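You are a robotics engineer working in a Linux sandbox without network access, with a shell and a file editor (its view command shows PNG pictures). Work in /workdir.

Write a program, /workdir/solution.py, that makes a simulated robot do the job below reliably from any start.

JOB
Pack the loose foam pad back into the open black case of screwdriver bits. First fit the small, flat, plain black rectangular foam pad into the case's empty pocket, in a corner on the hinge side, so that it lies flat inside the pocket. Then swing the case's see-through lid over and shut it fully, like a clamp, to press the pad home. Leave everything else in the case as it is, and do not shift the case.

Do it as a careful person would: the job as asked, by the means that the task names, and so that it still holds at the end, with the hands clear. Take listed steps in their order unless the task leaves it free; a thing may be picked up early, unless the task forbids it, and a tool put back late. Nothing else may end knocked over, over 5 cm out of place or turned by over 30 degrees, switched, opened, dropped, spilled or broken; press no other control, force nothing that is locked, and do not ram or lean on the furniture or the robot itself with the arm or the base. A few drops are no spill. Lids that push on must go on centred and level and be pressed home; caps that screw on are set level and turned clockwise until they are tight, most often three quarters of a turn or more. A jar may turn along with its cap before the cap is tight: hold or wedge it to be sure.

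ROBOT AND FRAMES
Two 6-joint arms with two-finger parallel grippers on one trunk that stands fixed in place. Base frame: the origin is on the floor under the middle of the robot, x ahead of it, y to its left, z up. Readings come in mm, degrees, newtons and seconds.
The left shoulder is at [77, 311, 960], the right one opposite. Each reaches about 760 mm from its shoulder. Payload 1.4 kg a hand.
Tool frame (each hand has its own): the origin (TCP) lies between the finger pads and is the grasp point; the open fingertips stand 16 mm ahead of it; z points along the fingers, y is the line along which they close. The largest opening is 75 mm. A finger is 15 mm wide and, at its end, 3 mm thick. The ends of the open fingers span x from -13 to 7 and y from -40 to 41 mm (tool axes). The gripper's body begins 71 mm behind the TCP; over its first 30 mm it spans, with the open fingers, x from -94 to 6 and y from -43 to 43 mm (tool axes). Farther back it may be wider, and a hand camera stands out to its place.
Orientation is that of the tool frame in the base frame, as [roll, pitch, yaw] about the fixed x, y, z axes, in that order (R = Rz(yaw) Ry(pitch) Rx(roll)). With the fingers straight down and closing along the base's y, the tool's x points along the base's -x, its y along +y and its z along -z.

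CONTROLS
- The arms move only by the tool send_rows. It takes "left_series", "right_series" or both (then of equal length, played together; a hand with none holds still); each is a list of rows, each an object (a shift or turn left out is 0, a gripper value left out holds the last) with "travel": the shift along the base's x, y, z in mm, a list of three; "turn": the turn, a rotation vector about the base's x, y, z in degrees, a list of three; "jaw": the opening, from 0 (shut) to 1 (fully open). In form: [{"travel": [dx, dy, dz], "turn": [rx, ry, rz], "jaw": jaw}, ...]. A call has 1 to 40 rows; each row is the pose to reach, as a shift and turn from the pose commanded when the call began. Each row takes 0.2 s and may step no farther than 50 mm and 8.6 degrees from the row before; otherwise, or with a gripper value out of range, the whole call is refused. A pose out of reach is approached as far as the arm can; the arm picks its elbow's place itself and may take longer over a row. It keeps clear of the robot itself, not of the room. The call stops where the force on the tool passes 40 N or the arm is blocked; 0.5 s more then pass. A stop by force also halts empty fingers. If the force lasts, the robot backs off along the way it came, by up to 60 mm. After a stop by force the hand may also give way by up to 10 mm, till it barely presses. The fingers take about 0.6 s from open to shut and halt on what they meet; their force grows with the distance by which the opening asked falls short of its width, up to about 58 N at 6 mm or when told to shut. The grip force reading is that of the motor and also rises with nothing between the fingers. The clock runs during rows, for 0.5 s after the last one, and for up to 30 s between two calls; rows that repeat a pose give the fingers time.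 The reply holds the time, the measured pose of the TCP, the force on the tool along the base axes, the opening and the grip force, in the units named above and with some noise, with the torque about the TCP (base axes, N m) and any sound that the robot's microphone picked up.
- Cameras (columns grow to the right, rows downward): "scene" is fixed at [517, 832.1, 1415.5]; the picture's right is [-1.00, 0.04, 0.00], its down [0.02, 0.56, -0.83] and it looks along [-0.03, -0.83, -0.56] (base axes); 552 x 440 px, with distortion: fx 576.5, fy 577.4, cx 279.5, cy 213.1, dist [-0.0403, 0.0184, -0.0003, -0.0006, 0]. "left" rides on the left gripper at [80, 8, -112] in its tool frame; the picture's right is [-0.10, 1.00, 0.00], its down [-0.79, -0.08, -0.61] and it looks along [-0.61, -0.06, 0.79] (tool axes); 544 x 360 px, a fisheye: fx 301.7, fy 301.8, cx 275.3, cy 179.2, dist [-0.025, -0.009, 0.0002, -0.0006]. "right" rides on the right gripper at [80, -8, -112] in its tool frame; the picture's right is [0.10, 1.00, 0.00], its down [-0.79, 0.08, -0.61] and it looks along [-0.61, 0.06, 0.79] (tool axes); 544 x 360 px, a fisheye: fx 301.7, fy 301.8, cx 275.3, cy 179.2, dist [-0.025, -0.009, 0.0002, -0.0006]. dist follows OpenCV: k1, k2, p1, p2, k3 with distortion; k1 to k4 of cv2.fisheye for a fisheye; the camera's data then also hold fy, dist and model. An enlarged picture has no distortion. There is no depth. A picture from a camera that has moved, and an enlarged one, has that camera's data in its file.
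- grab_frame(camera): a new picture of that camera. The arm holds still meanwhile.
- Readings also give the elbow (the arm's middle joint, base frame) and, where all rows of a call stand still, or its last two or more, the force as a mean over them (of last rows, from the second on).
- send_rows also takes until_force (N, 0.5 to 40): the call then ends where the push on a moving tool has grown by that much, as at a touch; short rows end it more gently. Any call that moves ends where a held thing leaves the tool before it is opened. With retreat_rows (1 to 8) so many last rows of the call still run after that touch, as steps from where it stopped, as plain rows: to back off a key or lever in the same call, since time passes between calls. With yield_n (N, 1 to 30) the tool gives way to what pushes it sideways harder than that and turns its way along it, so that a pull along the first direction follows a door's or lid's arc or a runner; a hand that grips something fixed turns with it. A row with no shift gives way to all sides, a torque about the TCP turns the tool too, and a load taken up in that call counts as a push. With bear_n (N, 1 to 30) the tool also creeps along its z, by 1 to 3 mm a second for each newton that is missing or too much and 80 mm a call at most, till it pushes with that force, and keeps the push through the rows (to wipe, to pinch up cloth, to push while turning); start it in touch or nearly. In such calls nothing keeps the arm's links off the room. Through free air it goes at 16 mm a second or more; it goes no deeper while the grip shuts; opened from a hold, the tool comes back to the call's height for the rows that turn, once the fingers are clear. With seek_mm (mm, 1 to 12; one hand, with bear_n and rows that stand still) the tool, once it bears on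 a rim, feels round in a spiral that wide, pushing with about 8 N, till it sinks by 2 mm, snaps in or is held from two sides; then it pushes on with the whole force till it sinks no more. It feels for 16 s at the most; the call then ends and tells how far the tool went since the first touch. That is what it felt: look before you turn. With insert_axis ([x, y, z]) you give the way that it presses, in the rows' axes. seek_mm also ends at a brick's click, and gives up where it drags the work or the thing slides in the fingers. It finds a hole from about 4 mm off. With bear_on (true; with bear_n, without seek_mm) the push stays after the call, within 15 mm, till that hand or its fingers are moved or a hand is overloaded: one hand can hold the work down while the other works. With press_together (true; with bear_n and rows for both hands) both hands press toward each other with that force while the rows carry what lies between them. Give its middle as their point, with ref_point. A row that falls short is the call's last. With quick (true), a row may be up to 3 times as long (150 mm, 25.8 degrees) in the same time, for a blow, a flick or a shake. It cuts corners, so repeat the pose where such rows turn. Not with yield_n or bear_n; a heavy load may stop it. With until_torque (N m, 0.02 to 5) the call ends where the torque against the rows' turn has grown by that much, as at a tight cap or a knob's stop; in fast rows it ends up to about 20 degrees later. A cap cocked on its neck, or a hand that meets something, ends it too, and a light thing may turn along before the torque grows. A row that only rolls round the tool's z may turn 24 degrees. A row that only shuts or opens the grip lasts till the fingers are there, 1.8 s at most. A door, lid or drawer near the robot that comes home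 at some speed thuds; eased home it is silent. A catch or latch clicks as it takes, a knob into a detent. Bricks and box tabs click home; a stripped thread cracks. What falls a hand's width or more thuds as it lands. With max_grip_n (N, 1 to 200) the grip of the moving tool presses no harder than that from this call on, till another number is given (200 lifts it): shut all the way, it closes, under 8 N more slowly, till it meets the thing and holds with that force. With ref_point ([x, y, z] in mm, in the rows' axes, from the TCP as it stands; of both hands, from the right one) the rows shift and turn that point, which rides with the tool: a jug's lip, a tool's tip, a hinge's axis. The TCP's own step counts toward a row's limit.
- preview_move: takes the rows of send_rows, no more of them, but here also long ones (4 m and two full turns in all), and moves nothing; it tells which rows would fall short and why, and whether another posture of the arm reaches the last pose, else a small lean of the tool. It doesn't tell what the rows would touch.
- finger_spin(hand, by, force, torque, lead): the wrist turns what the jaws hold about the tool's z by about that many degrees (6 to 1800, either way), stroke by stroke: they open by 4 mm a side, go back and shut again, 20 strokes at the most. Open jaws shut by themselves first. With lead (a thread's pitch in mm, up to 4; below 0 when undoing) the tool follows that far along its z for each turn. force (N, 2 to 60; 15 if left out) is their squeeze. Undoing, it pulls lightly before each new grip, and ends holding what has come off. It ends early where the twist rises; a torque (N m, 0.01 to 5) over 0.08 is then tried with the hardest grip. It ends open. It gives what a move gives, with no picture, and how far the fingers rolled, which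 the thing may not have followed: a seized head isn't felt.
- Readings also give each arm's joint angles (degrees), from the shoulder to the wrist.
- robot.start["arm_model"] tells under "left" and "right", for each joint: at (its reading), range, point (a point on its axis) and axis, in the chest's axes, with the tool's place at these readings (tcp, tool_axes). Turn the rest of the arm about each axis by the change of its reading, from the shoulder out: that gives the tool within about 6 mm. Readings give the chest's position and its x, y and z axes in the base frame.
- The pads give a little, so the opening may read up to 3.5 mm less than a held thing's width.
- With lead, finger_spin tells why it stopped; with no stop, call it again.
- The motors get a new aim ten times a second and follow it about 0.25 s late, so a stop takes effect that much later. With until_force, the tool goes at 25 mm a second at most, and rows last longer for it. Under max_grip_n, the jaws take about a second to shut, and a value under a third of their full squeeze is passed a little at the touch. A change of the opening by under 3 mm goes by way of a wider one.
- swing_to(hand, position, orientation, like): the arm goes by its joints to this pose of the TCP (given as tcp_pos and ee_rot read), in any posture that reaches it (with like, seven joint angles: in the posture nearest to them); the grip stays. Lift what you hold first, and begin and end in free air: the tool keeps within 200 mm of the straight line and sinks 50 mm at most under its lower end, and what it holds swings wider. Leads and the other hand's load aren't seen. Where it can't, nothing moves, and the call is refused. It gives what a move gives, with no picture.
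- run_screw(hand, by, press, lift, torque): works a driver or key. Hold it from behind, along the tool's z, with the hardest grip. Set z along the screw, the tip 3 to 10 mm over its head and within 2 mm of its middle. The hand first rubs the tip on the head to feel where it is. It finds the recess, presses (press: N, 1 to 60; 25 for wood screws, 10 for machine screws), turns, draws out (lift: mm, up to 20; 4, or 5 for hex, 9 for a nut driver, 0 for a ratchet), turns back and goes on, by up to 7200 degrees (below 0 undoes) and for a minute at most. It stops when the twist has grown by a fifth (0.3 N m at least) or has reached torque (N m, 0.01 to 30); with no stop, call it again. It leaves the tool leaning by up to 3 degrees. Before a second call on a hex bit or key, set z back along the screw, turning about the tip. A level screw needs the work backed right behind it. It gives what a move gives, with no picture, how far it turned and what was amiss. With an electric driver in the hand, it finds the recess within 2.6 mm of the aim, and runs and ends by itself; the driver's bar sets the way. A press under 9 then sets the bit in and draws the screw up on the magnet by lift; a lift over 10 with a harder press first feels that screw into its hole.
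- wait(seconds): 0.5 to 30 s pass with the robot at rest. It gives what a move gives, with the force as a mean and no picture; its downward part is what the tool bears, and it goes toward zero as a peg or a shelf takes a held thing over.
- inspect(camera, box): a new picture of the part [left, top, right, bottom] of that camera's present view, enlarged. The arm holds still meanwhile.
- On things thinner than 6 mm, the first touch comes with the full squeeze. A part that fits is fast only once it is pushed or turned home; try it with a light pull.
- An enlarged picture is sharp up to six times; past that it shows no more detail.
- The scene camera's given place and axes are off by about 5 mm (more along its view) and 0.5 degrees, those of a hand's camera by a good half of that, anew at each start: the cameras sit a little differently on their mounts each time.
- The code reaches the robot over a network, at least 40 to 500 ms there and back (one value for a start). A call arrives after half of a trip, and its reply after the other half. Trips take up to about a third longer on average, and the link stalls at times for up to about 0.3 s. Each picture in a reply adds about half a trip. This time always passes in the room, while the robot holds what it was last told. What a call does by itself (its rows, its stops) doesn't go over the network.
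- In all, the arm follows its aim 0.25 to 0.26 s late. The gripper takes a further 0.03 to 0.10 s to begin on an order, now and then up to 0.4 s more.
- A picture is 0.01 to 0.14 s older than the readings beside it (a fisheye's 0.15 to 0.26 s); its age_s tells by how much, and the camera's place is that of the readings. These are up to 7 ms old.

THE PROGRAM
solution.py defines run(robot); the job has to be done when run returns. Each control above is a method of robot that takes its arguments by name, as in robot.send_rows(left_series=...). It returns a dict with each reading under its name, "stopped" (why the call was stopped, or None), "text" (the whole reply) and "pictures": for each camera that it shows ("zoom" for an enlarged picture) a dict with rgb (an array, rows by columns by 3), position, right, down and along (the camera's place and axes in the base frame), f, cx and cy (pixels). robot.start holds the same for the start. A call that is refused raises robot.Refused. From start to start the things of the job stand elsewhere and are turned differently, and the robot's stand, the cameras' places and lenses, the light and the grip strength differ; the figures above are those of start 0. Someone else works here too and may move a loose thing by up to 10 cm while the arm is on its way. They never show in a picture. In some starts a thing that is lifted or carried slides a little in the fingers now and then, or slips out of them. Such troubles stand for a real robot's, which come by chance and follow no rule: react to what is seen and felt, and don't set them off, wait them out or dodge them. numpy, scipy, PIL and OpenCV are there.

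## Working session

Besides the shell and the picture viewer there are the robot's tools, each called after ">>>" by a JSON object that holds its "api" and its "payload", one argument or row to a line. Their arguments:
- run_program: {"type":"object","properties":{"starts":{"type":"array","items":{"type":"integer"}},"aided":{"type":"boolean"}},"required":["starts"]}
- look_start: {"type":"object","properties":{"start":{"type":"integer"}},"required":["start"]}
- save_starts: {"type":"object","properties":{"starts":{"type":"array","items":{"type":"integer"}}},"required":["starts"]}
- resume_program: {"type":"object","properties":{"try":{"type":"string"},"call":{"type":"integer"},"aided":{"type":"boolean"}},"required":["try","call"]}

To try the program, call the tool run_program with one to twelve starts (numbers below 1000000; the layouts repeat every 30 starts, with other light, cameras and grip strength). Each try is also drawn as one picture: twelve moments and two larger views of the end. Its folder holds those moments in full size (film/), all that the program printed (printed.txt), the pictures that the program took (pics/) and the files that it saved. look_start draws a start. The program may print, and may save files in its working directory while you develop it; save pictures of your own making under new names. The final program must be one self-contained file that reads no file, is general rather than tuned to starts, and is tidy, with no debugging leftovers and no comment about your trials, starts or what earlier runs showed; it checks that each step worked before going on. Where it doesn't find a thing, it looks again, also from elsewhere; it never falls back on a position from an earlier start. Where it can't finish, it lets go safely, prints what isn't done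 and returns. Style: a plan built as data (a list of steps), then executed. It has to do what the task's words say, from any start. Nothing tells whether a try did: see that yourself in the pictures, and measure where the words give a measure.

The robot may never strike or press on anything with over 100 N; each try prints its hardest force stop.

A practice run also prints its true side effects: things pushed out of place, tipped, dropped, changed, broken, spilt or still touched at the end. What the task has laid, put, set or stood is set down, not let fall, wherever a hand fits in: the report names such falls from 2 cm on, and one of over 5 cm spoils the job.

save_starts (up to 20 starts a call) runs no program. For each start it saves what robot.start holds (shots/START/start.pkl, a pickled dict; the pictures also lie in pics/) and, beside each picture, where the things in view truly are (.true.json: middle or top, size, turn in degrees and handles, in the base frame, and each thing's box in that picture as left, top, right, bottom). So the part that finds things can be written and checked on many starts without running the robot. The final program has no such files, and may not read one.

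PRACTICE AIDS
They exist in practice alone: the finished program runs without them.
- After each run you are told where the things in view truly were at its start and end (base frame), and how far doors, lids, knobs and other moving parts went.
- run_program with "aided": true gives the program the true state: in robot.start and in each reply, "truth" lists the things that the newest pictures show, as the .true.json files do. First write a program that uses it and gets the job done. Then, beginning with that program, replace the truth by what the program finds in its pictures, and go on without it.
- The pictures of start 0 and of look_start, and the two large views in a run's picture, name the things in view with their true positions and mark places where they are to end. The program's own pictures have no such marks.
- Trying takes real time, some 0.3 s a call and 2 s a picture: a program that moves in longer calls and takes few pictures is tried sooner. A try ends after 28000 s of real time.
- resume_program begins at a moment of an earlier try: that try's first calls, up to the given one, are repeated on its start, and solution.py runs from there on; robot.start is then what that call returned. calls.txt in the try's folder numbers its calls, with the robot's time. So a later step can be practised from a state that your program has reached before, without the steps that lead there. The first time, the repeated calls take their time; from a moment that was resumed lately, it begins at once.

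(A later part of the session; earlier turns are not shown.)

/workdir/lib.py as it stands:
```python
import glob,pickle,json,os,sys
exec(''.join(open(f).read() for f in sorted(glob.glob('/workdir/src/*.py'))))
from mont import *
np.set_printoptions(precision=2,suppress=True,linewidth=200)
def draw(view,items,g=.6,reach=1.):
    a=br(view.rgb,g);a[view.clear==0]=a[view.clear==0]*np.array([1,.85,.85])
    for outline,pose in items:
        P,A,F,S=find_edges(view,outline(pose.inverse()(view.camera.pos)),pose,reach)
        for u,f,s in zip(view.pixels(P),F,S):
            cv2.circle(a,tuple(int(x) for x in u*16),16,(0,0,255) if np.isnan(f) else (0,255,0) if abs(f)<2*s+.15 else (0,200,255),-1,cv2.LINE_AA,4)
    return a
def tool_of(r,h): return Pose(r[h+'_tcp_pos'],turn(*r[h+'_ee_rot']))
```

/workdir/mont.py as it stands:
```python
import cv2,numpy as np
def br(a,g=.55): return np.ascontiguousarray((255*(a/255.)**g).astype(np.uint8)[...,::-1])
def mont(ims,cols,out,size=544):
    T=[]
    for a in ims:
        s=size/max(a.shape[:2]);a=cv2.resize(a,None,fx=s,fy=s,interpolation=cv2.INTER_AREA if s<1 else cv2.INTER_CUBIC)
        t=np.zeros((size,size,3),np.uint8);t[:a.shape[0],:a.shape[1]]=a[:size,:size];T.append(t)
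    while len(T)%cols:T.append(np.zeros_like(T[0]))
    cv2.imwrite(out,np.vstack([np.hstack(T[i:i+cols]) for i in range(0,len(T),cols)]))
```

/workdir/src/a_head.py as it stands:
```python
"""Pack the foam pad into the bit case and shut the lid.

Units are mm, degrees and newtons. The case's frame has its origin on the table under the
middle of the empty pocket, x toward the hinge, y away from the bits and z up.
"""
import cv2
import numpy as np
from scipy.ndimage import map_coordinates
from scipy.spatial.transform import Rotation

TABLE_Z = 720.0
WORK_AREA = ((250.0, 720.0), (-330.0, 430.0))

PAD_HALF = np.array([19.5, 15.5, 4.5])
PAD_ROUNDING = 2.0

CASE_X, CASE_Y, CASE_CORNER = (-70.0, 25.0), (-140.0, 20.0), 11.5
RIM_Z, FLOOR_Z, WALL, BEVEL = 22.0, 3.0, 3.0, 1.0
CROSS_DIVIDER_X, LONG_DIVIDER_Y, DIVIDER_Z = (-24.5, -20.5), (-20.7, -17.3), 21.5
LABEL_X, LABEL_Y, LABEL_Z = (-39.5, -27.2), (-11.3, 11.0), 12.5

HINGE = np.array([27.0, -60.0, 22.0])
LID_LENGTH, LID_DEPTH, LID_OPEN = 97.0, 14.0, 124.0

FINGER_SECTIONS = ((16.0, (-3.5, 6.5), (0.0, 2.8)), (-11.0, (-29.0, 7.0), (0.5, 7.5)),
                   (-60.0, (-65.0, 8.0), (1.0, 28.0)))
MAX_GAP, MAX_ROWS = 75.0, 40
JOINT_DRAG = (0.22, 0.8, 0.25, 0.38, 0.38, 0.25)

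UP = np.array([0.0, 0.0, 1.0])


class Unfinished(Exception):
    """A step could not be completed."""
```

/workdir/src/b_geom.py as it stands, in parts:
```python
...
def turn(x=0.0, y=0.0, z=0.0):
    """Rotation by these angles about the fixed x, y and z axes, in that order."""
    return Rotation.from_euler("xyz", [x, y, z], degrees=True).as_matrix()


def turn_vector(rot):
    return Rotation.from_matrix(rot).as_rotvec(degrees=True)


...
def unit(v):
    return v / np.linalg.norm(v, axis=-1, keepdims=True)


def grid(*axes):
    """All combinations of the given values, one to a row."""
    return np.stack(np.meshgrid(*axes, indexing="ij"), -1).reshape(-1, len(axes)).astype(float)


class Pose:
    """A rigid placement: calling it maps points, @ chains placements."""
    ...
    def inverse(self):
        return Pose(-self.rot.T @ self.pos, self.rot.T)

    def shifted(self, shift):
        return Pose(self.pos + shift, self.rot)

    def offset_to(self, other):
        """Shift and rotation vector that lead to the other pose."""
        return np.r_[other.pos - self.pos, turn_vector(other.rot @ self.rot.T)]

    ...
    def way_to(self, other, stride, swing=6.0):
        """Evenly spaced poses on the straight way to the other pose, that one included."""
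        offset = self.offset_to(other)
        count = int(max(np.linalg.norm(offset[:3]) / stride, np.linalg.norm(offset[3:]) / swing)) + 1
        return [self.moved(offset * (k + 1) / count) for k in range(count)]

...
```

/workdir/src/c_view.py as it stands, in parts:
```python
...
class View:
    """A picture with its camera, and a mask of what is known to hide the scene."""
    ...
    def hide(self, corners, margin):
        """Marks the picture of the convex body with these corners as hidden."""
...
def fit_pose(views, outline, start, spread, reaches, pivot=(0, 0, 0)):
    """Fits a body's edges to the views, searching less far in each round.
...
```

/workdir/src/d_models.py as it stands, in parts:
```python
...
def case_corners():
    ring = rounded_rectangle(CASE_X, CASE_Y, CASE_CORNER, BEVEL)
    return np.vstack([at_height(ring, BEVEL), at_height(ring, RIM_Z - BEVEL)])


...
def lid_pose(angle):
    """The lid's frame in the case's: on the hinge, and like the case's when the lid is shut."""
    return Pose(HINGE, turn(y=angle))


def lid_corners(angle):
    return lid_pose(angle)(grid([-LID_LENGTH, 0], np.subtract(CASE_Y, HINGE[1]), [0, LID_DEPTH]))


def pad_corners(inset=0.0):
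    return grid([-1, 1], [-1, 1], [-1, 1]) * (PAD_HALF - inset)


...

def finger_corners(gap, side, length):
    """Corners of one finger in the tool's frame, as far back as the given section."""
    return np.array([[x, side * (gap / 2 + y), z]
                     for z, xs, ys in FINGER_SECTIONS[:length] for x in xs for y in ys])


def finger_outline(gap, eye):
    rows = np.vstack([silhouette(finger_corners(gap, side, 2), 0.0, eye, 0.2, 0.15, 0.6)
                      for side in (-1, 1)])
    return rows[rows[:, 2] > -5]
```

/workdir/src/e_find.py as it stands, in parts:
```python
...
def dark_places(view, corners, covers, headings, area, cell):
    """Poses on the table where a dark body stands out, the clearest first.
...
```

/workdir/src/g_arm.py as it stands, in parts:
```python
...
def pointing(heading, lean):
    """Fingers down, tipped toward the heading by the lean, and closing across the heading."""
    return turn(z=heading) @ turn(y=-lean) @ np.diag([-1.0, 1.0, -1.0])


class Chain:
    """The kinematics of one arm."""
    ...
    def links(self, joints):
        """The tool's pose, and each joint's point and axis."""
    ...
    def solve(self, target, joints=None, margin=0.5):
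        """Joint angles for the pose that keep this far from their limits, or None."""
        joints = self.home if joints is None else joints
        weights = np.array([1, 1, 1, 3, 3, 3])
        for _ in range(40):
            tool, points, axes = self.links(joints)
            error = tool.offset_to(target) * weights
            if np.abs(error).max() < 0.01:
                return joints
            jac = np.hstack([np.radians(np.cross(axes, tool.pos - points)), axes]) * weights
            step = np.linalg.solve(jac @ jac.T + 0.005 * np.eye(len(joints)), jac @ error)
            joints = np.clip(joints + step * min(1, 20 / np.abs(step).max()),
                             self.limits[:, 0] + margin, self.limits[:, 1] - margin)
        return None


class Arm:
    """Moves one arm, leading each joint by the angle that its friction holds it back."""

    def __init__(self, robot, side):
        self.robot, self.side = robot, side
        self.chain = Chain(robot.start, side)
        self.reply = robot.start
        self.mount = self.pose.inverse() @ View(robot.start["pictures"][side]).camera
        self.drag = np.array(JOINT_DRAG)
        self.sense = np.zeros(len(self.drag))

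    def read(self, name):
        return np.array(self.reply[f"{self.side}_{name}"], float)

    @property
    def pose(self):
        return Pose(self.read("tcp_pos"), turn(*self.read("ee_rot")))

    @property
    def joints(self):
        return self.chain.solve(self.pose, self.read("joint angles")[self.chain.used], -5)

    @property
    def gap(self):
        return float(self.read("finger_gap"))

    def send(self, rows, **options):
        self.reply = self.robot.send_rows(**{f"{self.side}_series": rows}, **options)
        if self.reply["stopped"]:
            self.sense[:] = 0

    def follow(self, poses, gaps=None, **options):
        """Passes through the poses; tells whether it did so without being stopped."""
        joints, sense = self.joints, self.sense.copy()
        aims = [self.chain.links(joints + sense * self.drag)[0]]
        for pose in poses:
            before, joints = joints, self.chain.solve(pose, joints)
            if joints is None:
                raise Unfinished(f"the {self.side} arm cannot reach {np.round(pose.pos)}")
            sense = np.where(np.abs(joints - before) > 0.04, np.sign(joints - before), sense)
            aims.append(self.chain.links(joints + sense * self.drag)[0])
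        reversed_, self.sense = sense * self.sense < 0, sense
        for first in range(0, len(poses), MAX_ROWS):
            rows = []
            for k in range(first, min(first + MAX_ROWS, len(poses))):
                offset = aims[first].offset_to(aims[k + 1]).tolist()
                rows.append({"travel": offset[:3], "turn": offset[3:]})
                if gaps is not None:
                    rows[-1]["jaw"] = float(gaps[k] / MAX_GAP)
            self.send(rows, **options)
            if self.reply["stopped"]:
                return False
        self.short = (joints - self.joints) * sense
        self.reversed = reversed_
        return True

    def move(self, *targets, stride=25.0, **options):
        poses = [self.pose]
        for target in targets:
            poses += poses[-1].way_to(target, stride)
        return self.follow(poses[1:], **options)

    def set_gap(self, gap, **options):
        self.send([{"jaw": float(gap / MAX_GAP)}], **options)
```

```bash
cd /workdir && python - <<'E'
s=open('src/g_arm.py').read()
i=s.index('class Arm:')
s=s[:i]+'''class Arm:
    """One arm with its hand camera.

    Poses are those of the real tool: the readings, turned by the tilt error that the camera
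    last showed. Each joint is led by the angle that its friction holds it back.
    """

    def __init__(self, robot, side):
        self.robot, self.side = robot, side
        self.chain = Chain(robot.start, side)
        self.reply = robot.start
        self.skew = np.eye(3)
        self.stated_mount = self.pose.inverse() @ View(robot.start["pictures"][side]).camera
        self.mount, self.mount_share = self.stated_mount, 0.0
        self.drag = np.array(JOINT_DRAG)
        self.sense = np.zeros(len(self.drag))
        self.rest = Pose(np.multiply(REST_PLACE, [1, 1 if side == "left" else -1, 1]), pointing(0, 0))

    def read(self, name):
        return np.array(self.reply[f"{self.side}_{name}"], float)

    @property
    def pose(self):
        return Pose(self.read("tcp_pos"), self.skew @ turn(*self.read("ee_rot")))

    @property
    def gap(self):
        return float(self.read("finger_gap"))

    def solve(self, pose, joints=None, margin=0.5):
        return self.chain.solve(Pose(pose.pos, self.skew.T @ pose.rot), joints, margin)

    def reaches(self, poses):
        """Whether the poses can be taken one after another, well inside the joints' ranges."""
        joints = None
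        for pose in poses:
            joints = self.solve(pose, joints, JOINT_MARGIN)
            if joints is None:
                return False
        return True

    def send(self, rows, **options):
        self.reply = self.robot.send_rows(**{f"{self.side}_series": rows}, **options)
        if self.reply["stopped"]:
            self.sense[:] = 0

    def follow(self, poses, gaps=None, **options):
        """Passes through the poses; tells whether it did so without being stopped."""
        joints = self.solve(self.pose, self.read("joint angles")[self.chain.used], -5)
        sense = self.sense
        aims = [self.chain.links(joints + sense * self.drag)[0]]
        for pose in poses:
            before, joints = joints, self.solve(pose, joints)
            if joints is None:
                raise Unfinished(f"the {self.side} arm cannot reach {np.round(pose.pos)}")
            sense = np.where(np.abs(joints - before) > 0.04, np.sign(joints - before), sense)
            aims.append(self.chain.links(joints + sense * self.drag)[0])
        self.sense = sense
        for first in range(0, len(poses), MAX_ROWS):
            rows = []
            for k in range(first, min(first + MAX_ROWS, len(poses))):
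                offset = aims[first].offset_to(aims[k + 1]).tolist()
                rows.append({"travel": offset[:3], "turn": offset[3:]})
                if gaps is not None:
                    rows[-1]["jaw"] = float(gaps[k] / MAX_GAP)
            self.send(rows, **options)
            if self.reply["stopped"]:
                return False
        return True

    def move(self, *targets, stride=25.0, **options):
        """Goes straight from target to target, by about the stride in each row."""
        poses = [self.pose]
        for target in targets:
            poses += poses[-1].way_to(target, stride)
        return self.follow(poses[1:] + poses[-1:], **options)

    def settle(self, target, tolerance, stride=8.0):
        """Goes to the target and corrects till the readings are this close to it."""
        for _ in range(8):
            error = self.pose.offset_to(target)
            if np.abs(error).max() < tolerance or not self.move(target, stride=stride):
                return

    def set_gap(self, gap, **options):
        self.send([{"jaw": float(gap / MAX_GAP)}], **options)

    def level(self, thing):
        """Corrects the tilt error by a thing known to lie level; gives its corrected pose."""
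        change = turn(z=thing.heading) @ thing.rot.T
        pivot = self.pose.pos
        self.skew = change @ self.skew
        return Pose(pivot + change @ (thing.pos - pivot), change @ thing.rot)


'''
open('src/g_arm.py','w').write(s)
s=open('src/a_head.py').read()
s=s.replace('JOINT_DRAG =','REST_PLACE = (300.0, 400.0, 985.0)\nJOINT_MARGIN = np.array([4.0, 4.0, 16.0, 3.0, 4.0, 4.0])\nJOINT_DRAG =')
open('src/a_head.py','w').write(s)
E
cat > src/h_look.py <<'E'
# ---------------------------------------------------------------- looking

class Sight:
    """A new picture of one camera, from which parts can be enlarged."""

    def __init__(self, robot, name):
        self.robot, self.name = robot, name
        self.correction, self.covers = Pose(), []
        self.picture = robot.grab_frame(camera=name)["pictures"][name]

    def view(self, picture):
        view = View(picture)
        view.camera = self.correction @ view.camera
        for corners in self.covers:
            view.hide(corners, 1.5)
        return view

    @property
    def wide(self):
        return self.view(self.picture)

    def enlarge(self, points, margin):
        """An enlarged view of the points and of the margin (mm) around them."""
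        wide = self.wide
        size = np.array(wide.gray.shape[::-1])
        pixels = np.clip(wide.pixels(points), 0, size)
        depth = np.linalg.norm(points - wide.camera.pos, axis=1).min()
        half = np.clip(np.ptp(pixels, axis=0).max() / 2 + margin * wide.focal / depth, 30, size[1] / 2)
        middle = np.clip((pixels.min(0) + pixels.max(0)) / 2, half, size - half)
        box = [int(v) for v in np.r_[middle - half, middle + half]]
        return self.view(self.robot.inspect(camera=self.name, box=box)["pictures"]["zoom"])


class HandSight(Sight):
    """A hand camera's picture, with the arm's corrections and the fingers masked out."""

    def __init__(self, arm):
        super().__init__(arm.robot, arm.side)
        stated = View(self.picture).camera
        tool = stated @ arm.stated_mount.inverse()
        self.tool = Pose(tool.pos, arm.skew @ tool.rot)
        self.correction = self.tool @ arm.mount @ stated.inverse()
        self.covers = [self.tool(finger_corners(arm.gap, side, part))
                       for side in (-1, 1) for part in (0, 1)] + [self.tool(PALM)]


def measure_mount(arm):
    """Finds where the camera really sits from where it shows the fingertips."""
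    sight = HandSight(arm)
    sight.covers = []
    tips = np.vstack([finger_corners(arm.gap, side, 0) for side in (-1, 1)])
    view = sight.enlarge(sight.tool(tips), 5)
    fingers, share = fit_pose([view], lambda eye: finger_outline(arm.gap, eye), sight.tool,
                              [3, 3, 3, 0.3, 0.3, 0.3], [5, 3, 2, 1, 0.6, 0.5])
    note("fingers", [view], lambda eye: finger_outline(arm.gap, eye), fingers, share)
    if share > arm.mount_share:
        arm.mount, arm.mount_share = fingers.inverse() @ sight.tool @ arm.mount, share


def around(pose, reach):
    return tuple((middle - reach, middle + reach) for middle in pose.pos[:2])


def spot_case(sight, area, tilt):
    """The case in this area, or None; the camera may be tilted by so many degrees."""
    wide = sight.wide
    spread = [10, 10, 2 * tilt, tilt, tilt, 5]
    lid, behind = lid_corners(LID_OPEN), grid([20, 60], [-160, 40], [0, RIM_Z])
    found = []
    for score, pose in dark_places(wide, case_corners(), [lid, behind], np.arange(-30, 31, 6), area, 3)[:4]:
        pose, share = fit_pose([wide], case_details, pose, spread, [10, 8, 5, 4, 3, 2], CASE_MIDDLE)
        found.append((score * share, pose))
    for _, pose in sorted(found, key=lambda item: -item[0])[:2]:
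        view = sight.enlarge(pose(case_corners()), 10)
        view.hide(pose(lid), 1)
        pose, share = fit_pose([view], case_details, pose, spread, [4, 3, 2, 1.5, 1], CASE_MIDDLE)
        note("spot case", [view], case_details, pose, share)
        if share > 0.55:
            return pose
    return None


def spot_pad(sight, area, tilt):
    """The pad lying on the table in this area, or None."""
    lying = Pose([0, 0, PAD_HALF[2]])
    for score, pose in dark_places(sight.wide, lying(pad_corners()), [], np.arange(0, 180, 12), area, 1.5)[:3]:
        pose = pose @ lying
        view = sight.enlarge(pose(pad_corners()), 10)
        pose, share = fit_pose([view], pad_outline, pose, [8, 8, 2 * tilt, tilt, tilt, 15],
                               [7, 5, 4, 3, 2, 1.5, 1, 0.6])
        note("spot pad %.2f" % score, [view], pad_outline, pose, share)
        if share > 0.7:
            return pose
    return None


E
python - <<'E'
s=open('/workdir/src/d_models.py').read()
s=s.replace('''def finger_corners(gap, side, length):
    """Corners of one finger in the tool's frame, as far back as the given section."""''','''def finger_corners(gap, side, part):
    """Corners of a finger's tip (part 0) or root (part 1) in the tool's frame."""''').replace('FINGER_SECTIONS[:length]','FINGER_SECTIONS[part:part + 2]').replace('finger_corners(gap, side, 2)','finger_corners(gap, side, 0)')
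s=s.replace('def finger_corners','''PALM = grid([-94, 8], [-52, 52], [-58, -105])


def finger_corners''')
open('/workdir/src/d_models.py','w').write(s)
s=open('/workdir/src/a_head.py').read()
s=s.replace('RIM_Z, FLOOR_Z','CASE_MIDDLE = (-22.5, -30.0, 15.0)\nRIM_Z, FLOOR_Z')
open('/workdir/src/a_head.py','w').write(s)
E
cat >> lib.py <<'E'
NOTES=[]
def note(tag,views,outline,pose,share):
    print(' ',tag,'pos',pose.pos,'rot',turn_vector(turn(z=-pose.heading)@pose.rot)[:2],'hd %.1f share %.2f'%(pose.heading,share))
    NOTES.append((tag,[(v.data,v.camera.pos,v.camera.rot,v.clear.copy()) for v in views],pose.pos,pose.rot,share))
    for k,v in enumerate(views):
        a=draw(v,[(outline,pose)]);cv2.putText(a,'%d %s %.2f'%(len(NOTES)-1,tag,share),(4,16),0,.55,(255,0,255),2)
        cv2.imwrite('n%03d_%d.jpg'%(len(NOTES)-1,k),a,[cv2.IMWRITE_JPEG_QUALITY,92])
def dump():
    pickle.dump(NOTES,open('notes.pkl','wb'))
def load(run):
    out=[]
    for tag,vs,p,R,sh in pickle.load(open(glob.glob(f'/workdir/runs/{run:03d}_*')[0]+'/notes.pkl','rb')):
        V=[]
        for d,cp,cr,cl in vs:
            v=View(d);v.camera=Pose(cp,cr);v.clear=cl;V.append(v)
        out.append((tag,V,Pose(p,R),sh))
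    return out
def truth(rep,name):
    for t in rep.get('truth',[]):
        if t['name']==name: return t
E
cat > show.py <<'E'
import sys,glob,cv2
from mont import mont
d=glob.glob('runs/%03d_*'%int(sys.argv[1]))[0]
fs=sorted(glob.glob(d+'/n*.jpg'))
if len(sys.argv)>2 and sys.argv[2]!='all':
    sel=[]
    for a in sys.argv[2].split(','):
        if '-' in a: x,y=a.split('-');sel+=list(range(int(x),int(y)+1))
        else: sel.append(int(a))
    fs=[f for f in fs if int(f.split('/')[-1][1:4]) in sel]
size=int(sys.argv[3]) if len(sys.argv)>3 else 400
mont([cv2.imread(f) for f in fs],min(len(fs),max(1,1640//size)),'pics/a.png',size)
E
cat > solution.py <<'E'
import sys;sys.path.insert(0,'/workdir')
from lib import *
def run(robot):
    try: go(robot)
    finally: dump()
def go(robot):
    A=Arm(robot,'right')
    sight=Sight(robot,'scene')
    case=spot_case(sight,WORK_AREA,.1);pad=spot_pad(sight,WORK_AREA,.1)
    lean=26
    if abs(pad.heading)>90: pad=pad@Pose(rot=turn(z=180))
    def grasp(pad,x=0,z=0):
        rot=pointing(0,lean)
        return pad@Pose(np.array([-2.5+x,0,-.5+z])-rot@[6.5,0,16],rot)
    def settle(T,tol):
        for k in range(8):
            A.move(T,stride=8);e=A.pose.offset_to(T);print('    err',e,A.sense,A.read('contact_force'),A.reply['stopped'])
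            if np.abs(e).max()<tol: break
    def look_pad(pad,tag):
        s=HandSight(A);v=s.enlarge(pad(pad_corners()),8)
        p,sh=fit_pose([v],pad_outline,pad,[4,4,4,3,3,3],[5,3,2,1.5,1,.6,.5]);note(tag,[v],pad_outline,p,sh)
        rel=p.inverse()@s.tool;print('    tips in pad frame',rel([[6.5,-A.gap/2,16],[6.5,A.gap/2,16]]).ravel(),'gap',A.gap,A.read('finger_force'))
        return p,s
    A.move(grasp(pad,-50,130),grasp(pad,-40,55),stride=30);A.set_gap(50)
    measure_mount(A);print('mount',(A.mount@A.stated_mount.inverse()).pos)
    pad=A.level(spot_pad(HandSight(A),around(pad,130),4));print('skew',turn_vector(A.skew),pad.pos)
    if abs(pad.heading)>90: pad=pad@Pose(rot=turn(z=180))
    settle(grasp(pad,-5,18),1.5)
    A.mount_share=0;measure_mount(A);print('mount',(A.mount@A.stated_mount.inverse()).pos)
    pad=A.level(look_pad(pad,'hover')[0]);print('skew',turn_vector(A.skew),pad.pos)
    A.set_gap(42)
    settle(grasp(pad,0,2),1)
    pad=A.level(look_pad(pad,'low')[0]);print('skew',turn_vector(A.skew),pad.pos)
    settle(grasp(pad,0,0),.5)
    pad,s=look_pad(pad,'at')
    A.set_gap(0,max_grip_n=10);print(A.reply['text'])
    pad,s=look_pad(pad,'gripped');held=s.tool.inverse()@pad
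    A.move(A.pose.shifted([0,0,30]),stride=6)
    pad,s=look_pad(A.pose@held,'lifted');held=s.tool.inverse()@pad;print('held',held.pos,turn_vector(held.rot.T@pointing(0,lean).T))
    def over(x,y,z): return case@Pose([x,y,z+4.5])@held.inverse()
    A.move(over(-50,75,33),stride=12)
    pad,s=look_pad(A.pose@held,'beside');held=s.tool.inverse()@pad;print('held',held.pos,turn_vector(held.rot.T@pointing(0,lean).T))
    s.covers.append(pad(pad_corners()))
    case=A.level(spot_case(s,around(case,60),4));print('skew',turn_vector(A.skew),case.pos)
    for p in((-20,35,32),(0,0,30),(0,0,25),(0,0,22.5),(0,0,20.5),(0,0,19.5)):
        settle(over(*p),1.5 if p[2]>26 else .5)
        s=HandSight(A);pad=s.tool@held
        v=s.enlarge(pad(pad_corners()),8);q,sh=fit_pose([v],pad_outline,pad,[1,1,1,1,1,1],[1.5,1,.6,.5]);note('pad',[v],pad_outline,q,sh)
        s.covers.append(pad(pad_corners()))
        V=[s.wide,s.enlarge(case(grid([-70,25],[-25,20],[0,22])),3)]
        c,sh=fit_pose(V,case_details,case,[3,3,3,2,2,2],[4,3,2,1.5,1,.7,.7],CASE_MIDDLE);note('case',V,case_details,c,sh)
        rel=c.inverse()@pad
        r=robot.grab_frame(camera='scene');tp,tk=truth(r,'foam pad'),truth(r,'bit case pocket')
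        print('  >> rel',rel.pos-[0,0,4.5],turn_vector(rel.rot),'true',tp and (np.array(tp['centre'])-POCKET(robot)-[0,0,1.5],tp['yaw'],tp['tilt']))
        case=A.level(c);print('skew',turn_vector(A.skew),case.pos)
    A.set_gap(35);print(A.reply['text'])
    s=HandSight(A);note('released',[s.enlarge(case(grid([-25,25],[-20,20],[0,22])),5)],pad_outline,case@Pose([0,0,7.5]),0)
    A.move(A.pose.shifted([0,0,15]),stride=4)
    for p in((0,0,40),(20,0,90)):
        A.move(over(*p))
        s=HandSight(A);note('after',[s.enlarge(case(grid([-25,25],[-20,20],[0,22])),5)],pad_outline,case@Pose([0,0,7.5]),0)
def POCKET(robot): return np.array(truth(robot.start,'bit case pocket')['top'])
E
echo
```

```text
(no output)
```

>>> {"api": "run_program", "payload": {
  "starts": [8],
  "aided": true
}}

```text
start 8: the program crashed; ended at 6 s after 3 calls; force stops 0; side effects: none; picture: runs/011_start8/film.png
truly, at the start (base frame, mm): foam pad middle [457.0, 83.0, 724.0], turned -114.0 degrees; bit case pocket top [542.0, -90.0, 723.0], turned -90.0 degrees; bit case lid middle [607.0, -150.0, 778.0], turned to 123.8 degrees (shut 0.0, open 180.0); blue brush middle [370.0, 513.0, 723.0], turned -82.0 degrees; plastic spudger middle [410.0, 510.0, 722.0], turned -94.0 degrees; alcohol pad middle [490.0, 500.0, 734.0], turned -90.0 degrees; small opening pick middle [490.0, -89.0, 733.0], turned -90.0 degrees; bit magnetiser middle [497.0, -90.0, 727.0], turned -90.0 degrees; bit case middle [521.0, -160.0, 731.0], turned -90.0 degrees; microfibre cloth middle [424.0, 698.0, 721.0]; power adapter middle [625.0, -150.0, 749.0], turned 0.0 degrees
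truly, at the end (base frame, mm): foam pad middle [457.0, 83.0, 724.0], turned -114.0 degrees; bit case pocket top [542.0, -90.0, 723.0], turned -90.0 degrees; bit case lid middle [607.0, -150.0, 778.0], turned to 123.8 degrees (shut 0.0, open 180.0); blue brush middle [370.0, 513.0, 723.0], turned -82.0 degrees; plastic spudger middle [410.0, 510.0, 722.0], turned -94.0 degrees; alcohol pad middle [490.0, 500.0, 734.0], turned -90.0 degrees; small opening pick middle [490.0, -89.0, 733.0], turned -90.0 degrees; bit magnetiser middle [497.0, -90.0, 727.0], turned -90.0 degrees; bit case middle [521.0, -160.0, 731.0], turned -90.0 degrees; microfibre cloth middle [424.0, 698.0, 721.0]; power adapter middle [625.0, -150.0, 749.0], turned 0.0 degrees
truly, parts that move: bit case lid turns from 0 (shut) to 180 (open) degrees: 123.8 at the start, 123.8 to 123.8 on the way, 123.8 at the end
  spot case pos [545.68 -90.69 720.01] rot [-0.08 -0.05] hd 0.2 share 0.83
  spot pad 0.97 pos [460.38  82.06 724.49] rot [-0.  0.] hd 155.7 share 0.81
Traceback (most recent call last):
  File "solution.py", line 4, in run
    try: go(robot)
         ~~^^^^^^^
  File "solution.py", line 24, in go
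    A.move(grasp(pad,-50,130),grasp(pad,-40,55),stride=30);A.set_gap(50)
    ~~~~~~^^^^^^^^^^^^^^^^^^^^^^^^^^^^^^^^^^^^^^^^^^^^^^^^
  File "<string>", line 489, in move
  File "<string>", line 468, in follow
lib.Unfinished: the right arm cannot reach [411. 104. 871.]
```

```bash
cd /workdir && python - <<'E'
s=open('src/g_arm.py').read()
s=s.replace('''        for _ in range(40):
            tool, points, axes = self.links(joints)
            error = tool.offset_to(target) * weights
            if np.abs(error).max() < 0.01:
                return joints
''','''        misses = [np.inf] * 4
        while len(misses) < 60:
            tool, points, axes = self.links(joints)
            error = tool.offset_to(target) * weights
            misses.append(np.linalg.norm(error))
            if misses[-1] < 0.02:
                return joints
            if misses[-1] > 0.9 * misses[-5]:
                break
''')
open('src/g_arm.py','w').write(s)
s=open('src/b_geom.py').read()
s=s.replace('''def turn_vector(rot):
    return Rotation.from_matrix(rot).as_rotvec(degrees=True)
''','''def turn_vector(rot):
    return np.degrees(cv2.Rodrigues(rot)[0][:, 0])
''')
open('src/b_geom.py','w').write(s)
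E
cat > src/i_route.py <<'E'
# ---------------------------------------------------------------- routes

def hand_points(gap):
    """Points spread over the fingers, the palm, the wrist and the hand camera."""
    points = [grid(np.linspace(-94, 8, 6), np.linspace(-45, 45, 5), [-71, -100]),
              grid([-80, -44, -8], [-36, 0, 36], [-130, -165, -200]),
              grid([20, 40, 62, 98], [-24, 0, 24], [-96, -130])]
    for side in (-1, 1):
        for part in (0, 1):
            corners = finger_corners(gap, side, part)
            points.append((corners[:, None] + corners[None]).reshape(-1, 3) / 2)
    return np.vstack(points)


def clearance(tool, case, gap=APPROACH_GAP, lid_angle=LID_OPEN):
    """How far the hand keeps from the case with its bits, its lid and the prop behind it."""
    points = (case.inverse() @ tool)(hand_points(gap))
    boxes = [(points, (CASE_X[0], CASE_Y[0] - 20, 0), (CASE_X[1], CASE_Y[1], RIM_Z)),
             (points, (CASE_X[0], CASE_Y[0], 0), (CASE_X[1], BITS_Y, BITS_Z)),
             (points, *LID_PROP),
             (lid_pose(lid_angle).inverse()(points), (-LID_LENGTH - 3, -80, -8), (0, 80, LID_DEPTH))]
    return min(np.linalg.norm(p - np.clip(p, low, high), axis=1).min() for p, low, high in boxes)


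def grip_pose(pad, lean, back=0.0, up=0.0):
    """The tool's pose for holding the pad by its upper half, or back and up from there."""
    rot = pointing(0, lean)
    corner = np.array([GRIP_X - back, 0, TIP_HEIGHT - PAD_HALF[2] + up])
    return pad @ Pose(corner - rot @ TIP_CORNER, rot)


def pad_at(case, x, y, z):
    """The pad, lined up with the case, with the middle of its underside at this place."""
    return case @ Pose([x, y, z + PAD_HALF[2]])


def can_pick(arm, pad, lean, case):
    poses = [grip_pose(pad, lean, *offset) for offset in (PAD_VIEW, (0, 30), (0, 0))]
    return arm.reaches(poses) and min(clearance(pose, case) for pose in poses) > 8


def can_insert(arm, lean, case):
    places = (BESIDE_CASE, (5, 0, CARRY_HEIGHT + 15), (5, 0, RIM_Z - 4))
    return arm.reaches([grip_pose(pad_at(case, *place), lean) for place in places])


def choose_grip(arms, pad, case):
    """Arm, lean and pad pose for picking, and whether that arm can go on to the pocket."""
    pads = [pad, pad @ Pose(rot=turn(z=180))]
    for direct, leans in ((True, INSERT_LEANS), (False, RELAY_LEANS)):
        for lean in leans:
            for arm in arms:
                if (can_insert(arm, lean, case) if direct
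                        else can_pick(arm, pad_at(case, *RELAY_PLACE), lean, case)):
                    for turned in pads:
                        if can_pick(arm, turned, lean, case):
                            return arm, lean, turned, direct
    raise Unfinished("neither hand can reach the pad")


def travel(arm, target, case, lifts=(0, 40, 80, 130), stride=35.0, lid_angle=LID_OPEN):
    """Takes the lowest way to the target that is in reach and clear of the case."""
    start = arm.pose
    room = min(20, *(clearance(pose, case, arm.gap, lid_angle) for pose in (start, target))) - 3
    shoulder = arm.chain.points[1]
    for lift in lifts:
        for pull in (0, 40, 90):
            stops = [pose.shifted(UP * min(lift, max(0, TABLE_Z + 200 - pose.pos[2]))
                                  + pull * unit((shoulder - pose.pos) * [1, 1, 0]))
                     for pose in (start, target)]
            poses = [start]
            for stop in (stops if lift or pull else []) + [target]:
                poses += poses[-1].way_to(stop, stride)
            if arm.reaches(poses[1:], 1.0) and all(
                    clearance(pose, case, arm.gap, lid_angle) > room for pose in poses[1:]):
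                if not arm.follow(poses[1:] + [target]):
                    raise Unfinished(f"the {arm.side} arm was stopped: {arm.reply['stopped']}")
                return
    raise Unfinished(f"the {arm.side} arm finds no clear way to {np.round(target.pos)}")


E
python - <<'E'
s=open('/workdir/src/a_head.py').read()
s=s.replace('FINGER_SECTIONS =','''LID_PROP = ((62.0, -118.0, 0.0), (104.0, -2.0, 55.0))
BITS_Y, BITS_Z = -24.0, 31.0

TIP_CORNER = np.array([6.5, 0.0, 16.0])
GRIP_X, TIP_HEIGHT, APPROACH_GAP = -2.5, 4.0, 48.0
PAD_VIEW = (35.0, 55.0)
CARRY_HEIGHT = 33.0
BESIDE_CASE, RELAY_PLACE = (-50.0, 70.0, CARRY_HEIGHT), (-60.0, 90.0, 0.0)
INSERT_LEANS, RELAY_LEANS = (20, 23, 26, 29, 32, 35, 38), (20, 14, 26, 8, 32, 38)

FINGER_SECTIONS =''')
open('/workdir/src/a_head.py','w').write(s)
s=open('/workdir/src/g_arm.py').read()
s=s.replace('def reaches(self, poses):','def reaches(self, poses, margin=JOINT_MARGIN):').replace('self.solve(pose, joints, JOINT_MARGIN)','self.solve(pose, joints, margin)')
open('/workdir/src/g_arm.py','w').write(s)
E
cat > t13.py <<'E'
from lib import *
import time
for s in range(30):
    st=pickle.load(open(f'shots/{s}/start.pkl','rb'));T={t['name']:t for t in json.load(open(f'shots/{s}/pics/000_scene.true.json'))['things']}
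    class R: start=st
    arms=[Arm(R,'right'),Arm(R,'left')]
    case=Pose(np.array(T['bit case pocket']['top'])-[0,0,3]);pad=Pose(T['foam pad']['centre'],turn(z=T['foam pad']['yaw']+90))
    t=time.time()
    try:
        a,lean,p,d=choose_grip(arms,pad,case);x=''
        if not d:
            b,l2,p2,d2=choose_grip(arms,pad_at(case,*RELAY_PLACE),case);x=(b.side,l2,d2)
        print(s,case.pos[:2],pad.pos[:2],a.side,lean,round(p.heading),d,x,'%.1f'%(time.time()-t),a.solve(grip_pose(p,lean)),'clear %.0f'%clearance(grip_pose(p,lean),case))
    except Unfinished as e: print(s,e)
E
OMP_NUM_THREADS=1 python t13.py
```

```text
0 [592. -40.] [560. 192.] left 20 -44 False ('right', 29, True) 0.3 [ 11.14  59.8   69.76  33.43  79.3  -31.26] clear 160
1 [542. -40.] [486.  39.] right 20 63 True  0.0 [ 37.75  68.11  53.2   40.48  81.61 -23.9 ] clear 34
2 [542. -40.] [555. 242.] left 29 -43 True  0.1 [  3.28  51.93  87.52  17.46  71.95 -36.  ] clear 209
3 [492. -90.] [485. 139.] left 29 19 True  0.2 [ 24.85  44.94 101.39  11.88 109.62  40.03] clear 154
4 [592. -40.] [510. 196.] left 20 -58 False ('right', 29, True) 0.3 [ 11.46  50.65  87.78  27.52  75.62 -44.76] clear 171
5 [542. -90.] [521.  -6.] right 20 -33 True  0.0 [ 34.2   78.6   31.3   62.08 108.38  65.91] clear 32
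6 [542.  10.] [514. 245.] left 20 -70 True  0.0 [  4.93  51.76  85.23  34.3   71.93 -63.69] clear 172
7 [492. -40.] [471. 242.] left 20 -37 True  0.0 [  6.86  41.7  105.78  15.04  80.12 -28.61] clear 200
8 [542. -90.] [457.  83.] right 23 -24 True  0.1 [ 46.63  80.41  27.81  63.76 111.63  69.1 ] clear 116
9 [542. -90.] [468. 124.] right 29 4 True  0.1 [ 49.34  78.24  34.07  46.41 110.17  41.51] clear 153
10 [542.  10.] [553. 239.] left 20 84 True  0.0 [  9.04  65.7   57.14  58.26 109.97  93.24] clear 83
11 [542. -40.] [459. 183.] left 29 70 True  0.1 [ 22.77  48.41  92.9   40.23 118.96  93.17] clear 84
12 [542. -90.] [490. 101.] right 32 -6 True  0.2 [ 47.41  77.96  35.15  46.46 115.19  48.8 ] clear 135
13 [592.  10.] [589. 187.] left 32 41 True  0.1 [ 17.13  63.31  64.67  33.75 116.74  53.75] clear 59
14 [492. -40.] [394. 152.] right 20 63 True  0.0 [53.25 73.63 42.22 44.43 86.68 -9.17] clear 98
15 [542.  10.] [552. 183.] left 20 10 True  0.0 [14.16 57.89 73.76 29.98 98.05 22.87] clear 107
16 [592. -90.] [557.  39.] right 38 -17 True  0.2 [ 40.31  79.81  33.15  44.16 121.21  50.84] clear 79
17 [492. -40.] [417. 112.] left 20 -56 True  0.0 [ 26.57  39.89 109.42  13.1   80.32 -27.93] clear 99
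18 [542.  10.] [494. 279.] left 20 60 True  0.0 [  4.82  47.57  93.47  30.15 108.03  63.43] clear 140
19 [492.  10.] [478. 260.] left 20 -10 True  0.0 [  5.28  41.78 105.96  12.32  88.38  -4.44] clear 178
20 [542. -90.] [544. 147.] left 38 44 True  0.2 [ 25.49  57.41  78.06  29.21 125.22  64.61] clear 99
21 [592. -90.] [471. -49.] right 23 66 True  0.0 [ 29.49  51.78  86.37  23.01  76.56 -34.27] clear 26
22 [542. -90.] [423.  47.] right 20 -43 True  0.0 [ 45.68  66.27  56.04  57.21 109.99  88.59] clear 98
23 [492. -90.] [444. 140.] left 29 -14 True  0.1 [ 23.71  36.93 118.72  -4.3   94.68   8.51] clear 173
24 [492. -90.] [392.  86.] right 20 37 True  0.0 [49.72 58.11 73.43 28.91 94.32 11.98] clear 112
25 [492. -40.] [462. 135.] left 20 1 True  0.0 [ 23.25  44.57 100.31  16.77  98.08  22.95] clear 115
26 [492. -90.] [500. 116.] left 29 -97 True  0.1 [ 17.18  56.42  77.04  40.95  61.51 -78.4 ] clear 142
27 [542. -40.] [505. 161.] left 29 -28 True  0.1 [ 16.16  44.4  103.72   3.4   84.3  -10.39] clear 145
28 [492.  10.] [329. 181.] right 20 45 True  0.0 [61.32 69.7  50.04 41.   95.52 15.38] clear 132
29 [542. -40.] [395.  52.] right 20 18 True  0.0 [47.44 54.02 81.4  26.98 99.68 27.93] clear 70
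```

```bash
cd /workdir && python - <<'E'
s=open('solution.py').read()
s=s.replace("    A=Arm(robot,'right')\n","    arms=[Arm(robot,'right'),Arm(robot,'left')]\n")
s=s.replace("""    lean=26
    if abs(pad.heading)>90: pad=pad@Pose(rot=turn(z=180))
""","""    A,lean,pad,direct=choose_grip(arms,pad,case);print(A.side,lean,direct);hd=pad.rot[:,0]
    for a in arms:
        if a is not A: a.move(a.rest,stride=40)
""")
s=s.replace("A.move(grasp(pad,-50,130),grasp(pad,-40,55),stride=30);A.set_gap(50)","A.set_gap(50);travel(A,grasp(pad,-35,55),case)")
s=s.replace("if abs(pad.heading)>90: pad=pad@Pose(rot=turn(z=180))","if pad.rot[:,0]@hd<0: pad=pad@Pose(rot=turn(z=180))")
s=s.replace("A.move(over(-50,75,33),stride=12)","travel(A,over(-50,70,33),case,stride=12)")
open('solution.py','w').write(s)
E
```

```text
(no output)
```

>>> {"api": "run_program", "payload": {
  "starts": [8],
  "aided": true
}}

```text
start 8: the program crashed; ended at 52 s after 45 calls; force stops 0; side effects: none; picture: runs/012_start8/film.png
truly, at the start (base frame, mm): foam pad middle [457.0, 83.0, 724.0], turned -114.0 degrees; bit case pocket top [542.0, -90.0, 723.0], turned -90.0 degrees; bit case lid middle [607.0, -150.0, 778.0], turned to 123.8 degrees (shut 0.0, open 180.0); blue brush middle [370.0, 513.0, 723.0], turned -82.0 degrees; plastic spudger middle [410.0, 510.0, 722.0], turned -94.0 degrees; alcohol pad middle [490.0, 500.0, 734.0], turned -90.0 degrees; small opening pick middle [490.0, -89.0, 733.0], turned -90.0 degrees; bit magnetiser middle [497.0, -90.0, 727.0], turned -90.0 degrees; bit case middle [521.0, -160.0, 731.0], turned -90.0 degrees; microfibre cloth middle [424.0, 698.0, 721.0]; power adapter middle [625.0, -150.0, 749.0], turned 0.0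 degrees
truly, at the end (base frame, mm): foam pad middle [451.0, 70.0, 724.0], turned -109.0 degrees; bit case pocket top [542.0, -90.0, 723.0], turned -90.0 degrees; bit case lid middle [607.0, -150.0, 778.0], turned to 123.8 degrees (shut 0.0, open 180.0); small opening pick middle [490.0, -89.0, 733.0], turned -90.0 degrees; bit magnetiser middle [497.0, -90.0, 727.0], turned -90.0 degrees; cross bit middle [483.0, -117.0, 737.0], turned -90.0 degrees; cross bit middle [495.0, -117.0, 737.0], turned -90.0 degrees; cross bit middle [508.0, -117.0, 737.0], turned -90.0 degrees; cross bit middle [520.0, -117.0, 737.0], turned -90.0 degrees; cross bit middle [483.0, -125.0, 737.0], turned -90.0 degrees; cross bit middle [495.0, -125.0, 737.0], turned -90.0 degrees; cross bit middle [508.0, -125.0, 737.0], turned -90.0 degrees; cross bit middle [532.0, -117.0, 737.0], turned -90.0 degrees; cross bit middle [520.0, -125.0, 737.0], turned -90.0 degrees; cross bit middle [483.0, -133.0, 737.0], turned -90.0 degrees; cross bit middle [495.0, -133.0, 737.0], turned -90.0 degrees
truly, parts that move: bit case lid turns from 0 (shut) to 180 (open) degrees: 123.8 at the start, 123.8 to 123.8 on the way, 123.8 at the end
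 -3.67 -0.37  0.43 -0.07] [-1. -1.  1. -1. -1.  1.] [1.2 1.7 1.3] None
    err [-1.26 -1.56 -2.57 -0.45  0.47 -0.01] [-1.  1.  1. -1. -1.  1.] [-3.9 -3.9  5.1] None
    err [-1.36 -1.66 -2.47 -0.28  0.39 -0.03] [-1.  1. -1.  1. -1.  1.] [2.6 4.1 6.9] None
    err [-1.06 -1.36 -2.17 -0.28  0.39 -0.03] [-1.  1.  1.  1. -1.  1.] [0.1 1.5 7.2] None
    err [-0.96 -1.06 -1.77 -0.03  0.07  0.05] [-1.  1. -1.  1. -1.  1.] [-7.2 -7.2  7.5] None
  at pos [452.99  92.31 727.74] rot [0.05 0.31] hd -22.3 share 0.25
    tips in pad frame [ -1.02 -19.63   3.34  -0.8   22.27   3.35] gap 41.9 0.0
t: 43.9
left_tcp_pos: [300.8, 399.2, 982.0]
left_ee_rot: [-179.9, -0.4, 180.0]
left_contact_force: [-0.8, 0.7, 0.0]
left_mean force: [-0.82, -0.02, 0.48]
left_moment: [0.07, 0.02, -0.04]
left_finger_gap: 75.0
left_finger_force: 0.0
left_joint angles: [-19.2, 6.7, 0.0, 97.0, 76.6, 90.0, -19.2]
left_elbow: [107.8, 315.2, 1222.4]
right_tcp_pos: [451.2, 92.9, 749.0]
right_ee_rot: [179.2, 25.7, 156.6]
right_contact_force: [-4.2, -4.5, 6.9]
right_mean force: [-1.27, -0.54, 7.08]
right_moment: [-0.04, 0.0, -0.02]
right_finger_gap: 0.0
right_finger_force: 46.1
right_joint angles: [48.2, 78.0, 0.0, 31.3, 61.3, 114.0, 69.4]
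right_elbow: [242.9, -92.3, 1016.6]
right joints allow a turn about the tool's z of: [40.0, -10.0]
chest position: [-0.2, 0.0, 960.0]
chest axes: [[1.0, 0.0, 0.0001], [0.0, 1.0, 0.0], [-0.0001, 0.0, 1.0]]
  gripped pos [453.01  92.3  727.79] rot [-0.23  0.3 ] hd -22.1 share 0.20
    tips in pad frame [-0.72 -0.1   3.92 -0.72 -0.1   3.92] gap 0.0 46.1
  lifted pos [446.89  77.81 729.36] rot [-4.84  0.25] hd -19.7 share 0.75
    tips in pad frame [-8.47 -6.04  5.22 -8.47 -6.04  5.22] gap 0.0 46.1
held [ 1.26  6.49 24.12] [ 0.43  1.83 -3.35]
  beside pos [496.55 -18.92 756.46] rot [ 0.02 -0.22] hd 0.3 share 0.00
    tips in pad frame [-8.56 -5.62  5.47 -8.56 -5.62  5.47] gap 0.0 45.9
held [ 1.24  6.07 24.38] [ 0.36  1.87 -3.31]
Traceback (most recent call last):
  File "solution.py", line 4, in run
    try: go(robot)
         ~~^^^^^^^
  File "solution.py", line 45, in go
    case=A.level(spot_case(s,around(case,60),4));print('skew',turn_vector(A.skew),case.pos)
  File "<string>", line 517, in level
AttributeError: 'NoneType' object has no attribute 'heading'
```

```bash
cd /workdir && head -48 runs/012_start8/printed.txt | cut -c1-170; python show.py 12 all 400
```

```text
  spot case pos [545.68 -90.69 720.01] rot [-0.08 -0.05] hd 0.2 share 0.83
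  spot pad 0.97 pos [460.38  82.06 724.49] rot [-0.  0.] hd 155.7 share 0.81
right 26 True
  fingers pos [429.9   98.32 794.28] rot [-175.22    0.11] hd 156.0 share 0.86
mount [ 3.57 -2.96 -1.72]
  spot pad 1.14 pos [453.1   94.03 728.56] rot [-2.1   0.34] hd 155.3 share 1.00
skew [-1.76  1.18 -0.01] [451.75  92.   728.13]
    err [ 1.77 -1.27 -0.24  0.02 -0.03 -0.02] [-1.  1.  1. -1. -1. -1.] [-6.2 -5.3  1.6] None
    err [-0.43  0.63  3.36 -0.06  0.01  0.03] [-1.  1.  1. -1. -1. -1.] [ 4.3  6.9 -0.3] None
    err [ 2.87  1.13  1.26  0.34 -0.41 -0.1 ] [ 1.  1. -1.  1. -1.  1.] [-3.4 -4.9  0.4] None
    err [-4.83 -2.57 -3.24 -0.63  1.08  0.22] [-1.  1. -1. -1.  1.  1.] [1.2 1.2 0.8] None
    err [ 7.97  6.63 12.66  1.72 -1.5  -0.26] [ 1.  1.  1.  1. -1. -1.] [ 3.3  5.4 -1.2] None
    err [ -7.13  -7.37 -19.34  -1.85   1.23  -0.04] [-1. -1. -1.  1. -1. -1.] [ 2.8  4.3 -0.3] None
    err [ 0.17 -0.47  5.36  0.31 -0.05  0.2 ] [ 1.  1.  1. -1.  1.  1.] [-0.3 -0.9  0.7] None
    err [ 0.57  2.83  2.36  0.14 -0.2  -0.03] [-1. -1.  1. -1. -1. -1.] [ 4.7  7.6 -2.5] None
  fingers pos [443.59  92.58 760.48] rot [-175.15    0.12] hd 155.5 share 0.96
mount [ 3.87 -2.99 -2.  ]
  hover pos [453.75  91.21 730.42] rot [-1.51  0.64] hd -23.1 share 0.28
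    tips in pad frame [ -9.88 -28.11  12.35  -8.56  21.77  13.41] gap 49.9 0.0
skew [-0.63 -0.   -0.02] [454.37  91.8  730.62]
    err [ 0.1  -0.36 -0.95 -0.19  0.14  0.28] [-1.  1. -1.  1. -1. -1.] [0.1 1.5 1.2] None
  low pos [453.88  92.01 729.58] rot [0.17 0.2 ] hd -22.7 share 0.28
    tips in pad frame [ -2.59 -20.58   3.68  -2.07  21.31   3.69] gap 41.9 0.0
skew [-0.87 -0.12 -0.02] [453.92  91.92 729.6 ]
    err [-3.16 -3.26 -4.97 -0.58  0.62 -0.2 ] [-1. -1.  1. -1. -1. -1.] [5.  7.4 0.8] None
    err [-2.96 -3.06 -4.87 -0.9   0.77 -0.08] [-1. -1.  1. -1. -1.  1.] [ 8.9 10.9  0.9] None
    err [-1.76 -1.96 -3.27 -0.28  0.39 -0.03] [-1.  1. -1.  1.  1.  1.] [3.9 5.5 3.5] None
    err [-1.96 -1.76 -3.67 -0.37  0.43 -0.07] [-1. -1.  1. -1. -1.  1.] [1.2 1.7 1.3] None
    err [-1.26 -1.56 -2.57 -0.45  0.47 -0.01] [-1.  1.  1. -1. -1.  1.] [-3.9 -3.9  5.1] None
    err [-1.36 -1.66 -2.47 -0.28  0.39 -0.03] [-1.  1. -1.  1. -1.  1.] [2.6 4.1 6.9] None
    err [-1.06 -1.36 -2.17 -0.28  0.39 -0.03] [-1.  1.  1.  1. -1.  1.] [0.1 1.5 7.2] None
    err [-0.96 -1.06 -1.77 -0.03  0.07  0.05] [-1.  1. -1.  1. -1.  1.] [-7.2 -7.2  7.5] None
  at pos [452.99  92.31 727.74] rot [0.05 0.31] hd -22.3 share 0.25
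    tips in pad frame [ -1.02 -19.63   3.34  -0.8   22.27   3.35] gap 41.9 0.0
t: 43.9
left_tcp_pos: [300.8, 399.2, 982.0]
left_ee_rot: [-179.9, -0.4, 180.0]
left_contact_force: [-0.8, 0.7, 0.0]
left_mean force: [-0.82, -0.02, 0.48]
left_moment: [0.07, 0.02, -0.04]
left_finger_gap: 75.0
left_finger_force: 0.0
left_joint angles: [-19.2, 6.7, 0.0, 97.0, 76.6, 90.0, -19.2]
left_elbow: [107.8, 315.2, 1222.4]
right_tcp_pos: [451.2, 92.9, 749.0]
right_ee_rot: [179.2, 25.7, 156.6]
right_contact_force: [-4.2, -4.5, 6.9]
right_mean force: [-1.27, -0.54, 7.08]
```

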